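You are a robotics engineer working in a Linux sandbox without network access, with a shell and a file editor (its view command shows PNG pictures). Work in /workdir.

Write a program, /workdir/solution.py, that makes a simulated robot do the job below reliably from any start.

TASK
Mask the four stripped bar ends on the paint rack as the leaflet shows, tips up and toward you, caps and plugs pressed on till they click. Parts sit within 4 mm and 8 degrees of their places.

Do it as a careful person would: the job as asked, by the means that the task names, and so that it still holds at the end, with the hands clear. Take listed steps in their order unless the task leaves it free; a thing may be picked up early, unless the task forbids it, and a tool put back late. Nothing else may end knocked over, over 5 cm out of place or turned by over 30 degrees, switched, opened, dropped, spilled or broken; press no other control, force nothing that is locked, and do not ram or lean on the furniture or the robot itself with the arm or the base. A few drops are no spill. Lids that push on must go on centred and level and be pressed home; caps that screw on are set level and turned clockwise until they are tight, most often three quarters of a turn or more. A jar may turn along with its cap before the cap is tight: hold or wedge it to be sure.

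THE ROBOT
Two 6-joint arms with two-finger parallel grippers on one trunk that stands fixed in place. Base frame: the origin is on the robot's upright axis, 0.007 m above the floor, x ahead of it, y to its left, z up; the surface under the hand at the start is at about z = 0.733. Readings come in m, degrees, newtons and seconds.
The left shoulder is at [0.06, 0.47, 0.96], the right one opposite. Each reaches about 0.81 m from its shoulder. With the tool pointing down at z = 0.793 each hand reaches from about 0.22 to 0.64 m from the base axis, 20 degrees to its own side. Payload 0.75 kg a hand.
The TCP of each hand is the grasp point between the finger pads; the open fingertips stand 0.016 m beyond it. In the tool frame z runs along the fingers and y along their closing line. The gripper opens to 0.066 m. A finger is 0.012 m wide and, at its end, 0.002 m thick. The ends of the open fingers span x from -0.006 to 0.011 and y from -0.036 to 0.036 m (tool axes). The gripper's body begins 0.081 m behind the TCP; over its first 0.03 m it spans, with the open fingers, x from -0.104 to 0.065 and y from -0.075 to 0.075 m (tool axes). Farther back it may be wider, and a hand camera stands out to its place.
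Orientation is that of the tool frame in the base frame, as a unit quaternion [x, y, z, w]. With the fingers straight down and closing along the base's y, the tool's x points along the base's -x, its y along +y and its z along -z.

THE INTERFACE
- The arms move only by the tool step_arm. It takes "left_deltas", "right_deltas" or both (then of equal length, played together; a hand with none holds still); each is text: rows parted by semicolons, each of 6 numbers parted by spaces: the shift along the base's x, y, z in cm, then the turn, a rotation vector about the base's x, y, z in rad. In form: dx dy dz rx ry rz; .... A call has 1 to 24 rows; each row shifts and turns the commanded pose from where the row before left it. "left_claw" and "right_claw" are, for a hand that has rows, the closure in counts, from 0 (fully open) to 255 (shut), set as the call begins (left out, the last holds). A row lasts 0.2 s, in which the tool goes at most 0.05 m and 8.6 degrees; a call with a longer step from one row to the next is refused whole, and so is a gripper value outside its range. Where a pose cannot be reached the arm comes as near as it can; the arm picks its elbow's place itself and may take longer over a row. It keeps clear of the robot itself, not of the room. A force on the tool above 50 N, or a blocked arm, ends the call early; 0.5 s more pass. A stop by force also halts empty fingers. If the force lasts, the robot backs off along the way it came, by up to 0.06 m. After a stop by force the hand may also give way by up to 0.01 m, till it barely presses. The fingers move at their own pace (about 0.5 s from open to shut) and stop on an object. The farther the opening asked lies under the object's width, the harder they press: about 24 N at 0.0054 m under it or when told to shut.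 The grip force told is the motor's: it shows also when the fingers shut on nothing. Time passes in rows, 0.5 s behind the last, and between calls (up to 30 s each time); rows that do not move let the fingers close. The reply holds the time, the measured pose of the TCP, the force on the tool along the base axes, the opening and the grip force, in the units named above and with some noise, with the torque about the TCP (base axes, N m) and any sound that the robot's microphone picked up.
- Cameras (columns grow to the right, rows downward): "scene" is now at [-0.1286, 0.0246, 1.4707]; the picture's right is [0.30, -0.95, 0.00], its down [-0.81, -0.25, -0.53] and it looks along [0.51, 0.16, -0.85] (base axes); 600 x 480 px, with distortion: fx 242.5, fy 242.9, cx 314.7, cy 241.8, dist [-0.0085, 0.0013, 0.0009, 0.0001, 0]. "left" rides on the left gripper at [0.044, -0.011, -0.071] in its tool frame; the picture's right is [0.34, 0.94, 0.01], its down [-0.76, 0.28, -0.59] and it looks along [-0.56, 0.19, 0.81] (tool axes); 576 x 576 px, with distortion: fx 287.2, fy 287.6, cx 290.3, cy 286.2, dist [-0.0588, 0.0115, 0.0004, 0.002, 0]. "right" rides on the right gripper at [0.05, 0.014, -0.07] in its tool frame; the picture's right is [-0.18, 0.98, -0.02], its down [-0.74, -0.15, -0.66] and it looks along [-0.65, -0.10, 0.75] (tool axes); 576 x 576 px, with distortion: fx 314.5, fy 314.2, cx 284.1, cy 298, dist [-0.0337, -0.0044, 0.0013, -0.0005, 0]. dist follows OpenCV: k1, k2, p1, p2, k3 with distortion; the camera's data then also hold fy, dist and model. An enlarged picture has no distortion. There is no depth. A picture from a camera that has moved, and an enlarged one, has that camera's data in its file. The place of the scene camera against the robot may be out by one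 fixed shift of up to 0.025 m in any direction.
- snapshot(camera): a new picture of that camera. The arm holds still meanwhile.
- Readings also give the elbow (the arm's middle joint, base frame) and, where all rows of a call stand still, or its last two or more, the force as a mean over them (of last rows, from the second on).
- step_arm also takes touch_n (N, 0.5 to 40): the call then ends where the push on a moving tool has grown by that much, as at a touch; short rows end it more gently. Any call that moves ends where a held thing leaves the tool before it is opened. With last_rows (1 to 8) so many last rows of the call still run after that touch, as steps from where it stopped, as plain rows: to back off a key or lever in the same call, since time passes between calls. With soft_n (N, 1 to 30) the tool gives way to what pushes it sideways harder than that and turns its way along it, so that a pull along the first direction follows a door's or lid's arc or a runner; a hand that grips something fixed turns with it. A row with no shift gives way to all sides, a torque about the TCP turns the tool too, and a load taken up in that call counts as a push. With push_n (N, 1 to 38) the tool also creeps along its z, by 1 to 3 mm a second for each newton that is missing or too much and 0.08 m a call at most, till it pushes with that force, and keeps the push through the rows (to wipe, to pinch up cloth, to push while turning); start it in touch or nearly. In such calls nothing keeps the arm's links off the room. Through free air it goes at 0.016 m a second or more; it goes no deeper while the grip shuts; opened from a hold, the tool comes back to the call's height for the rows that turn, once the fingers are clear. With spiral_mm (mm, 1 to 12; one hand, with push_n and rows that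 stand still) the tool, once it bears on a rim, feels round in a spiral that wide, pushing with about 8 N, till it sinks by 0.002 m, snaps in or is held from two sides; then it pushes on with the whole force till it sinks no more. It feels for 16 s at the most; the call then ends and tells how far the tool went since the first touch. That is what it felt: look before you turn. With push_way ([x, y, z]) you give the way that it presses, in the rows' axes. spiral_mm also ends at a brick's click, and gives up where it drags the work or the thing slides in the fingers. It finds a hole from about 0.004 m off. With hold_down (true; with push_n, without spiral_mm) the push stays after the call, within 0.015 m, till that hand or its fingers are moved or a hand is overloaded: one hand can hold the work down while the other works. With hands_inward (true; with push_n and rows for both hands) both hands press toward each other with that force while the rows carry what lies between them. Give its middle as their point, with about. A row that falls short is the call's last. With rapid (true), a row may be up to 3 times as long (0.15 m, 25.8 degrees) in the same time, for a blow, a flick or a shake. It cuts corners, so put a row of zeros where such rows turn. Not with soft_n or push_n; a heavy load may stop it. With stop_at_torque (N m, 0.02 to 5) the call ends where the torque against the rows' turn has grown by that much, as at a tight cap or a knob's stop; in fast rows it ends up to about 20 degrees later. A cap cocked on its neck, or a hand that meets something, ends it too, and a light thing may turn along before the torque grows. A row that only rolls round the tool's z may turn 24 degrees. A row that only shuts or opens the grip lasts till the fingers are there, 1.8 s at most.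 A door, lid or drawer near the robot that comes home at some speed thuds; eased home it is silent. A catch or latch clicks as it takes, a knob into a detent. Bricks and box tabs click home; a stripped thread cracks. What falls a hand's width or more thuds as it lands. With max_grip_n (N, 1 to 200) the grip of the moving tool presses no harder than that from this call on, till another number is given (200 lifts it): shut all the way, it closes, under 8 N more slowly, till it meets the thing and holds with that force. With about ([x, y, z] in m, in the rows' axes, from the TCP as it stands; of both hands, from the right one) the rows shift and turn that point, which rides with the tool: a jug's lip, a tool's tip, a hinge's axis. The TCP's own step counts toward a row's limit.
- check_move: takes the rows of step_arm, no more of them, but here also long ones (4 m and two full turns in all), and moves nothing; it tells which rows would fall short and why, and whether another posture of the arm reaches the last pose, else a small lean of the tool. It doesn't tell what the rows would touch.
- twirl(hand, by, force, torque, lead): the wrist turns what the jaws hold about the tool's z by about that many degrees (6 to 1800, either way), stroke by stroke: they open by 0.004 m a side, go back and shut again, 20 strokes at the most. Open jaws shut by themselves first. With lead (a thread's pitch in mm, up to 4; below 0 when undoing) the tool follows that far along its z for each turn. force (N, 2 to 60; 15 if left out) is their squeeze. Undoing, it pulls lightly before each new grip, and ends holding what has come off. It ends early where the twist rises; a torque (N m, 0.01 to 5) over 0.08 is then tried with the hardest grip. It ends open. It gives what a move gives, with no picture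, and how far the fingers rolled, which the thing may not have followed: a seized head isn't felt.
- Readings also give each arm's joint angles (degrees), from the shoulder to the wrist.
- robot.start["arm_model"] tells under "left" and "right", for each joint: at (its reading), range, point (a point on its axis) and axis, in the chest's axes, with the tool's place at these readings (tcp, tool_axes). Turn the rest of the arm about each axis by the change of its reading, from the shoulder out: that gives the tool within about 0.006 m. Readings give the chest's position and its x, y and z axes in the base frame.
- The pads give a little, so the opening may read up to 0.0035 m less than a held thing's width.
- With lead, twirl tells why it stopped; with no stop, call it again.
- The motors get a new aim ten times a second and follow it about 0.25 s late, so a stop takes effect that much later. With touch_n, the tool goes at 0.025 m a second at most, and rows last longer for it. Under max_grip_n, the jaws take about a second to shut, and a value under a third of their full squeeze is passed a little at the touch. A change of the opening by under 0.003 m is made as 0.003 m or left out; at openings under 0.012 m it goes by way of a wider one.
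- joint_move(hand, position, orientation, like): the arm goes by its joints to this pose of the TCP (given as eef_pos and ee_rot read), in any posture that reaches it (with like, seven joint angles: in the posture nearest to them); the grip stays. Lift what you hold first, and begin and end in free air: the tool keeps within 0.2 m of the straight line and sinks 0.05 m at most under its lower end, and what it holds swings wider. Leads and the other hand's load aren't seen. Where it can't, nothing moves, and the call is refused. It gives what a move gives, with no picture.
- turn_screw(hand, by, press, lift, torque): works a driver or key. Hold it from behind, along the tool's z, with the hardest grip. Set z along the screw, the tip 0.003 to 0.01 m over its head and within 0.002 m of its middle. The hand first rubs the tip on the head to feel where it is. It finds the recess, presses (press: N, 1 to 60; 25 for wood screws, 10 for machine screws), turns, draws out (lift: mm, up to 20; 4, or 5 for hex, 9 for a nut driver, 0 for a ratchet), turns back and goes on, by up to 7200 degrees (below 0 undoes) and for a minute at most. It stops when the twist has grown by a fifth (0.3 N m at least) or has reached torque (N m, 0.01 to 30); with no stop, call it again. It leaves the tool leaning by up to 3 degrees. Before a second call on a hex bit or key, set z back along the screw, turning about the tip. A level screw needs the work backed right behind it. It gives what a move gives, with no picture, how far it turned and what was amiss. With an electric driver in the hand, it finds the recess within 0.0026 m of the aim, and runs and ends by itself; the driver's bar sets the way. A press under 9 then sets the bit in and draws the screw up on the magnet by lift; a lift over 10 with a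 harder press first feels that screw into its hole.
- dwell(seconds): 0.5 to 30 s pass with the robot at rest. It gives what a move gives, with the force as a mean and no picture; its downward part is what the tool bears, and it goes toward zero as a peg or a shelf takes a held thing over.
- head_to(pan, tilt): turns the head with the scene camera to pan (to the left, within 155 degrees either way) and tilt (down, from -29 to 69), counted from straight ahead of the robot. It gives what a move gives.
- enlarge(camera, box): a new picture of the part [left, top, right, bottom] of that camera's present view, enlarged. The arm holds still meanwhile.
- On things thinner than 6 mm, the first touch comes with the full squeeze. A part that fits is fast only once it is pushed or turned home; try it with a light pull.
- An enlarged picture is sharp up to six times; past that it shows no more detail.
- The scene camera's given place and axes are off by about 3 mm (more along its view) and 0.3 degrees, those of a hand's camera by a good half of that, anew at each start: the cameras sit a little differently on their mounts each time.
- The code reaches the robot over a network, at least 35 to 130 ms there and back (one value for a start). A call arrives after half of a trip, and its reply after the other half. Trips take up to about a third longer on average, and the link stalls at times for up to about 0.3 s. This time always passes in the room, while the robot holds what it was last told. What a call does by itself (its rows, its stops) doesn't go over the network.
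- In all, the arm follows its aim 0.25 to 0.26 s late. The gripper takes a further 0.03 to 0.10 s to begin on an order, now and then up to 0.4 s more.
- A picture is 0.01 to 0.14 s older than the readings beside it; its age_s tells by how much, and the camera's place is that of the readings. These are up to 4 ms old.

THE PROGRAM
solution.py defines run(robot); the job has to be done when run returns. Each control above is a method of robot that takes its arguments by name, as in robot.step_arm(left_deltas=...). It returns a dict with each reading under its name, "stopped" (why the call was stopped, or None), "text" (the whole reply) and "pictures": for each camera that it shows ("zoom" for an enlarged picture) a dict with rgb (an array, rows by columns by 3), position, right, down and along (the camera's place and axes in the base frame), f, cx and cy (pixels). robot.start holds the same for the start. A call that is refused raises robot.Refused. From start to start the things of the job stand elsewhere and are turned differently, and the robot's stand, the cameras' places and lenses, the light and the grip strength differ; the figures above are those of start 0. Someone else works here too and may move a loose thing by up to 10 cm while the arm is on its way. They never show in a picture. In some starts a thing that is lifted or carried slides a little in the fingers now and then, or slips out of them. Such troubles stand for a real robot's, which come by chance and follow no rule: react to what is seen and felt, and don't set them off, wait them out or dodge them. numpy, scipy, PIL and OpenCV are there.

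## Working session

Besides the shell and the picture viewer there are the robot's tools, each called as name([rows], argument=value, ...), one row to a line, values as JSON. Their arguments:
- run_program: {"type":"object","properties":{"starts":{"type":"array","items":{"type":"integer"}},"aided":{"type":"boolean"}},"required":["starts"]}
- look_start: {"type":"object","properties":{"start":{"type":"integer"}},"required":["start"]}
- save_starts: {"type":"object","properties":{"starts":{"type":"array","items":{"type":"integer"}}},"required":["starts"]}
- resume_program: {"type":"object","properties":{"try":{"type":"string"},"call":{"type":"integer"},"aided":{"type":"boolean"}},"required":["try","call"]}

Start 0 reads:
clock: 0.0
left_eef_pos: [0.346, 0.3235, 0.9851]
left_ee_rot: [0.001, 1.0, 0.003, -0.004]
left_ft_force: [1.3, -0.8, -0.2]
left_ft_torque: [-0.05, -0.04, -0.03]
left_grip_width: 0.066
left_gripper_force: 0.0
left_joint angles: [27.2, -4.8, 0.0, 110.1, -0.1, 75.3, 27.0]
left_elbow: [0.09, 0.454, 1.2642]
right_eef_pos: [0.3511, -0.0435, 0.9997]
right_ee_rot: [-0.001, 1.0, -0.006, -0.005]
right_ft_force: [-1.4, -0.9, -0.2]
right_ft_torque: [0.01, -0.05, -0.02]
right_grip_width: 0.066
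right_gripper_force: 0.1
right_joint angles: [55.7, 35.0, 0.0, 49.8, 0.1, 96.2, 55.5]
right_elbow: [0.1849, -0.288, 1.1719]
chest position: [-0.0001, -0.0001, 0.9601]
chest axes: [[1.0, 0.0, 0.0], [0.0, 1.0, 0.0], [0.0, 0.0, 1.0]]
head pan, tilt: [17.4, 58.0]
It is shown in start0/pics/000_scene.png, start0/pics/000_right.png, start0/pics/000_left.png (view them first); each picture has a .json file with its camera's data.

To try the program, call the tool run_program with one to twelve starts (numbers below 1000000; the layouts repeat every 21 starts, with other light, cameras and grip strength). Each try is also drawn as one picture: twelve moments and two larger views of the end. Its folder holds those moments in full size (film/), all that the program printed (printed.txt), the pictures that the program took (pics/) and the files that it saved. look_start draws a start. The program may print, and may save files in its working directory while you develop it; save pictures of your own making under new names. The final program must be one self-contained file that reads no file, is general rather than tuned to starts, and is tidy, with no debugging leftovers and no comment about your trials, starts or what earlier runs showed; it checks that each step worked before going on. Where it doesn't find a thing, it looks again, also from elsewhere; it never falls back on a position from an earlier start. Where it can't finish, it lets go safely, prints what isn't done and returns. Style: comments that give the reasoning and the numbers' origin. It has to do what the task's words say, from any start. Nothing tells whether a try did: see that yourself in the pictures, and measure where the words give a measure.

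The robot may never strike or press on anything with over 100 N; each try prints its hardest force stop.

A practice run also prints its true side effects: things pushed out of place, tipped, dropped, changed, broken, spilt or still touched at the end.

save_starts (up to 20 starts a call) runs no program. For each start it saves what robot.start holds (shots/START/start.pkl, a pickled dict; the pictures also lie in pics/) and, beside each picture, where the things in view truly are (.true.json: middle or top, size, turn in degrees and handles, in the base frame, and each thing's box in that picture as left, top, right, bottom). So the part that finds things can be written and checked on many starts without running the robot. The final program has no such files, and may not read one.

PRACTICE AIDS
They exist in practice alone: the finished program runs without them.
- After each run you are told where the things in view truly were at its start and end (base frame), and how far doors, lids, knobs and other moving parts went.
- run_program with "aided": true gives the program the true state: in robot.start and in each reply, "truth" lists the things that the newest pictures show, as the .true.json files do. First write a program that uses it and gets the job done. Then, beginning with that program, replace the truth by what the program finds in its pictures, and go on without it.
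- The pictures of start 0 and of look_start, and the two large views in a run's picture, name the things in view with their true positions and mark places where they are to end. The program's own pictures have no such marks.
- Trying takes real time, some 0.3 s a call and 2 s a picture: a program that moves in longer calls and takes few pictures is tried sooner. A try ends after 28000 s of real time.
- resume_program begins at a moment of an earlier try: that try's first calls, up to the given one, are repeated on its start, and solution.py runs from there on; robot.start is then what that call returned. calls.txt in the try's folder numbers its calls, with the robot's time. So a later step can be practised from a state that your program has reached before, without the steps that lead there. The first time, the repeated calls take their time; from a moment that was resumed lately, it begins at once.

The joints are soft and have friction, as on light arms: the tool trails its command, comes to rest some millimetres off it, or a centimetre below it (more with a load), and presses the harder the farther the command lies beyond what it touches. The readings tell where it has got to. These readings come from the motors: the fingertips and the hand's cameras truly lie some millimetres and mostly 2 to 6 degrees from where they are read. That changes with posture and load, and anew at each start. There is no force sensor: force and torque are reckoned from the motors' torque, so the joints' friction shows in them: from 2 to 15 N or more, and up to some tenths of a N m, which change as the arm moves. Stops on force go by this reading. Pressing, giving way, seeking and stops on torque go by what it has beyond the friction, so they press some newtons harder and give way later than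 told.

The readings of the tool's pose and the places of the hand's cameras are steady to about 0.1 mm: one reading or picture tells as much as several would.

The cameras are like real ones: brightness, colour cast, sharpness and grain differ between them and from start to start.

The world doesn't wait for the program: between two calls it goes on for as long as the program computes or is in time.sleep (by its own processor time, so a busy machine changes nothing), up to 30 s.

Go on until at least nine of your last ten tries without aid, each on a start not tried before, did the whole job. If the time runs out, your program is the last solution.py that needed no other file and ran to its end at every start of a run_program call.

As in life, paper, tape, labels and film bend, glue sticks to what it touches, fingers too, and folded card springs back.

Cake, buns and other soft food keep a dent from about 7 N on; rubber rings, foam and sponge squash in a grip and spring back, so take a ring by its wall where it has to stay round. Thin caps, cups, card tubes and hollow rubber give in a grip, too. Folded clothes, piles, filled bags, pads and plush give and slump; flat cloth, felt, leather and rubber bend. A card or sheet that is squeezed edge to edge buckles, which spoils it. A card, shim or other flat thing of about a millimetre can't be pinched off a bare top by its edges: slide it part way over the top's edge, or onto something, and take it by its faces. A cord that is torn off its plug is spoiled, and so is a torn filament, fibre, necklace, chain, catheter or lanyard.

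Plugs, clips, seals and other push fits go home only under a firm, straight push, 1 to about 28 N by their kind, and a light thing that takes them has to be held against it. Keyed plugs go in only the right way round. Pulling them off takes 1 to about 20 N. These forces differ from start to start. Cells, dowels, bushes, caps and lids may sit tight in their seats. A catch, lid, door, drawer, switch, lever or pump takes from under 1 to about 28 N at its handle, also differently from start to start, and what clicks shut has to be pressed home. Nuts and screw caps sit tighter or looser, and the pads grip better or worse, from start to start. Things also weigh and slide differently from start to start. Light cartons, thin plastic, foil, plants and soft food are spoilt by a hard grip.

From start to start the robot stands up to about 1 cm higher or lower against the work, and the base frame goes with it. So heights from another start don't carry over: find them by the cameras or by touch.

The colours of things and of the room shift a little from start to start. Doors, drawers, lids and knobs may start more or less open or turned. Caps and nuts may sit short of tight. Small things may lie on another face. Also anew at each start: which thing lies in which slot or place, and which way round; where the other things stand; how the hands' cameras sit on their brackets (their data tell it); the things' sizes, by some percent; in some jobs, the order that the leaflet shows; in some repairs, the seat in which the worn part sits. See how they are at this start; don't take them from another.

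```bash
cd /workdir; ls -laR . | head -50; cat start0/pics/*.json; nproc; free -g; python3 -c "import cv2, scipy, numpy; print(cv2.__version__, scipy.__version__, numpy.__version__)"
```

```text
.:
total 16
drwxr-xr-x  4 agent agent 4096 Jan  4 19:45 .
drwxr-xr-x 22 root  root  4096 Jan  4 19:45 ..
drwxr-xr-x  2 agent agent 4096 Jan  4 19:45 pics
drwxr-xr-x  3 agent agent 4096 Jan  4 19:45 start0

./pics:
total 8
drwxr-xr-x 2 agent agent 4096 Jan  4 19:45 .
drwxr-xr-x 4 agent agent 4096 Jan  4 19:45 ..

./start0:
total 12
drwxr-xr-x 3 agent agent 4096 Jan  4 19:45 .
drwxr-xr-x 4 agent agent 4096 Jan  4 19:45 ..
drwxr-xr-x 2 agent agent 4096 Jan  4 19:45 pics

./start0/pics:
total 1300
drwxr-xr-x 2 agent agent   4096 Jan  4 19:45 .
drwxr-xr-x 3 agent agent   4096 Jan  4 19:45 ..
-rw-r--r-- 1 agent agent    275 Jan  1  1970 000_left.json
-rw-r--r-- 1 agent agent 434671 Jan  1  1970 000_left.png
-rw-r--r-- 1 agent agent    278 Jan  1  1970 000_right.json
-rw-r--r-- 1 agent agent 453667 Jan  1  1970 000_right.png
-rw-r--r-- 1 agent agent    276 Jan  1  1970 000_scene.json
-rw-r--r-- 1 agent agent 415207 Jan  1  1970 000_scene.png
{"position": [0.3029, 0.3124, 1.0557], "right": [-0.3335, 0.9427, -0.0042], "down": [0.7652, 0.2733, 0.5829], "along": [0.5507, 0.1911, -0.8126], "f": 287.2, "cx": 290.3, "cy": 286.2, "fy": 287.6, "dist": [-0.0588, 0.0115, 0.0004, 0.002, 0], "model": "radial", "age_s": 0.02}{"position": [0.3011, -0.028, 1.0701], "right": [0.1776, 0.9841, 0.007], "down": [0.7438, -0.1389, 0.6538], "along": [0.6445, -0.1109, -0.7566], "f": 314.5, "cx": 284.1, "cy": 298.0, "fy": 314.2, "dist": [-0.0337, -0.0044, 0.0013, -0.0005, 0], "model": "radial", "age_s": 0.031}{"position": [-0.1286, 0.0246, 1.4707], "right": [0.2995, -0.9541, 0.0], "down": [-0.8093, -0.254, -0.5296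], "along": [0.5053, 0.1586, -0.8483], "f": 242.5, "cx": 314.7, "cy": 241.8, "fy": 242.9, "dist": [-0.0085, 0.0013, 0.0009, 0.0001, 0], "model": "radial", "age_s": 0.042}2
               total        used        free      shared  buff/cache   available
Mem:               3           0           3           0           0           3
Swap:              0           0           0
4.12.0 1.16.1 2.3.5
```

View /workdir/start0/pics/000_scene.png

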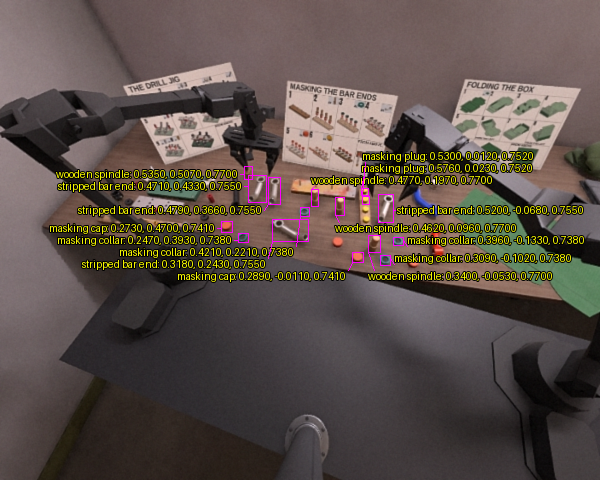

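View /workdir/start0/pics/000_right.png

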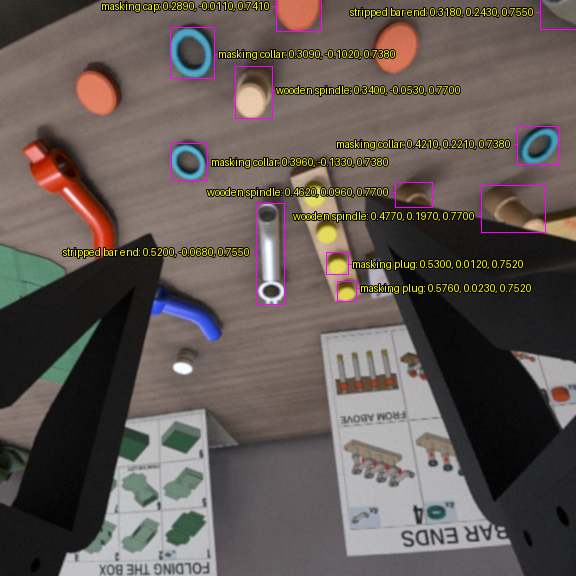

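View /workdir/start0/pics/000_left.png

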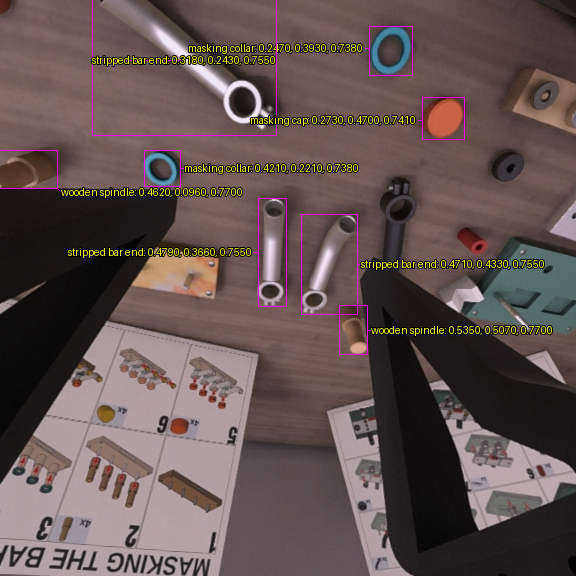

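save_starts(starts=[0,1,2,3,4,5,6,7,8,9,10,11,12,13,14,15,16,17,18,19])

```text
shots/0: start.pkl, pics/000_scene.true.json, pics/000_right.true.json, pics/000_left.true.json
shots/1: start.pkl, pics/000_scene.true.json, pics/000_right.true.json, pics/000_left.true.json
shots/2: start.pkl, pics/000_scene.true.json, pics/000_right.true.json, pics/000_left.true.json
shots/3: start.pkl, pics/000_scene.true.json, pics/000_right.true.json, pics/000_left.true.json
shots/4: start.pkl, pics/000_scene.true.json, pics/000_right.true.json, pics/000_left.true.json
shots/5: start.pkl, pics/000_scene.true.json, pics/000_right.true.json, pics/000_left.true.json
shots/6: start.pkl, pics/000_scene.true.json, pics/000_right.true.json, pics/000_left.true.json
shots/7: start.pkl, pics/000_scene.true.json, pics/000_right.true.json, pics/000_left.true.json
shots/8: start.pkl, pics/000_scene.true.json, pics/000_right.true.json, pics/000_left.true.json
shots/9: start.pkl, pics/000_scene.true.json, pics/000_right.true.json, pics/000_left.true.json
shots/10: start.pkl, pics/000_scene.true.json, pics/000_right.true.json, pics/000_left.true.json
shots/11: start.pkl, pics/000_scene.true.json, pics/000_right.true.json, pics/000_left.true.json
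shots/12: start.pkl, pics/000_scene.true.json, pics/000_right.true.json, pics/000_left.true.json
shots/13: start.pkl, pics/000_scene.true.json, pics/000_right.true.json, pics/000_left.true.json
shots/14: start.pkl, pics/000_scene.true.json, pics/000_right.true.json, pics/000_left.true.json
shots/15: start.pkl, pics/000_scene.true.json, pics/000_right.true.json, pics/000_left.true.json
shots/16: start.pkl, pics/000_scene.true.json, pics/000_right.true.json, pics/000_left.true.json
shots/17: start.pkl, pics/000_scene.true.json, pics/000_right.true.json, pics/000_left.true.json
shots/18: start.pkl, pics/000_scene.true.json, pics/000_right.true.json, pics/000_left.true.json
shots/19: start.pkl, pics/000_scene.true.json, pics/000_right.true.json, pics/000_left.true.json
```

look_start(start=1)

```text
clock: 0.0
left_eef_pos: [0.3936, 0.312, 1.0596]
left_ee_rot: [0.001, 1.0, 0.003, -0.006]
left_ft_force: [-0.5, -0.1, 0.4]
left_ft_torque: [0.05, 0.04, 0.02]
left_grip_width: 0.066
left_gripper_force: 0.0
left_joint angles: [25.3, 2.3, 0.0, 87.3, 0.0, 91.2, 25.2]
left_elbow: [0.1252, 0.439, 1.2571]
right_eef_pos: [0.3533, -0.0135, 0.9634]
right_ee_rot: [0.0, 1.0, -0.008, -0.004]
right_ft_force: [0.5, 0.3, 1.0]
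right_ft_torque: [0.0, 0.02, -0.04]
right_grip_width: 0.066
right_gripper_force: 0.1
right_joint angles: [57.3, 42.7, 0.0, 42.8, 0.0, 95.5, 57.2]
right_elbow: [0.1942, -0.262, 1.1399]
chest position: [0.0, -0.0001, 0.9599]
chest axes: [[1.0, -0.0003, 0.0], [0.0003, 1.0, 0.0], [0.0, 0.0, 1.0]]
head pan, tilt: [-4.6, 51.1]
pictures: runs/002_start1/pics/000_scene.png, runs/002_start1/pics/000_right.png, runs/002_start1/pics/000_left.png
```

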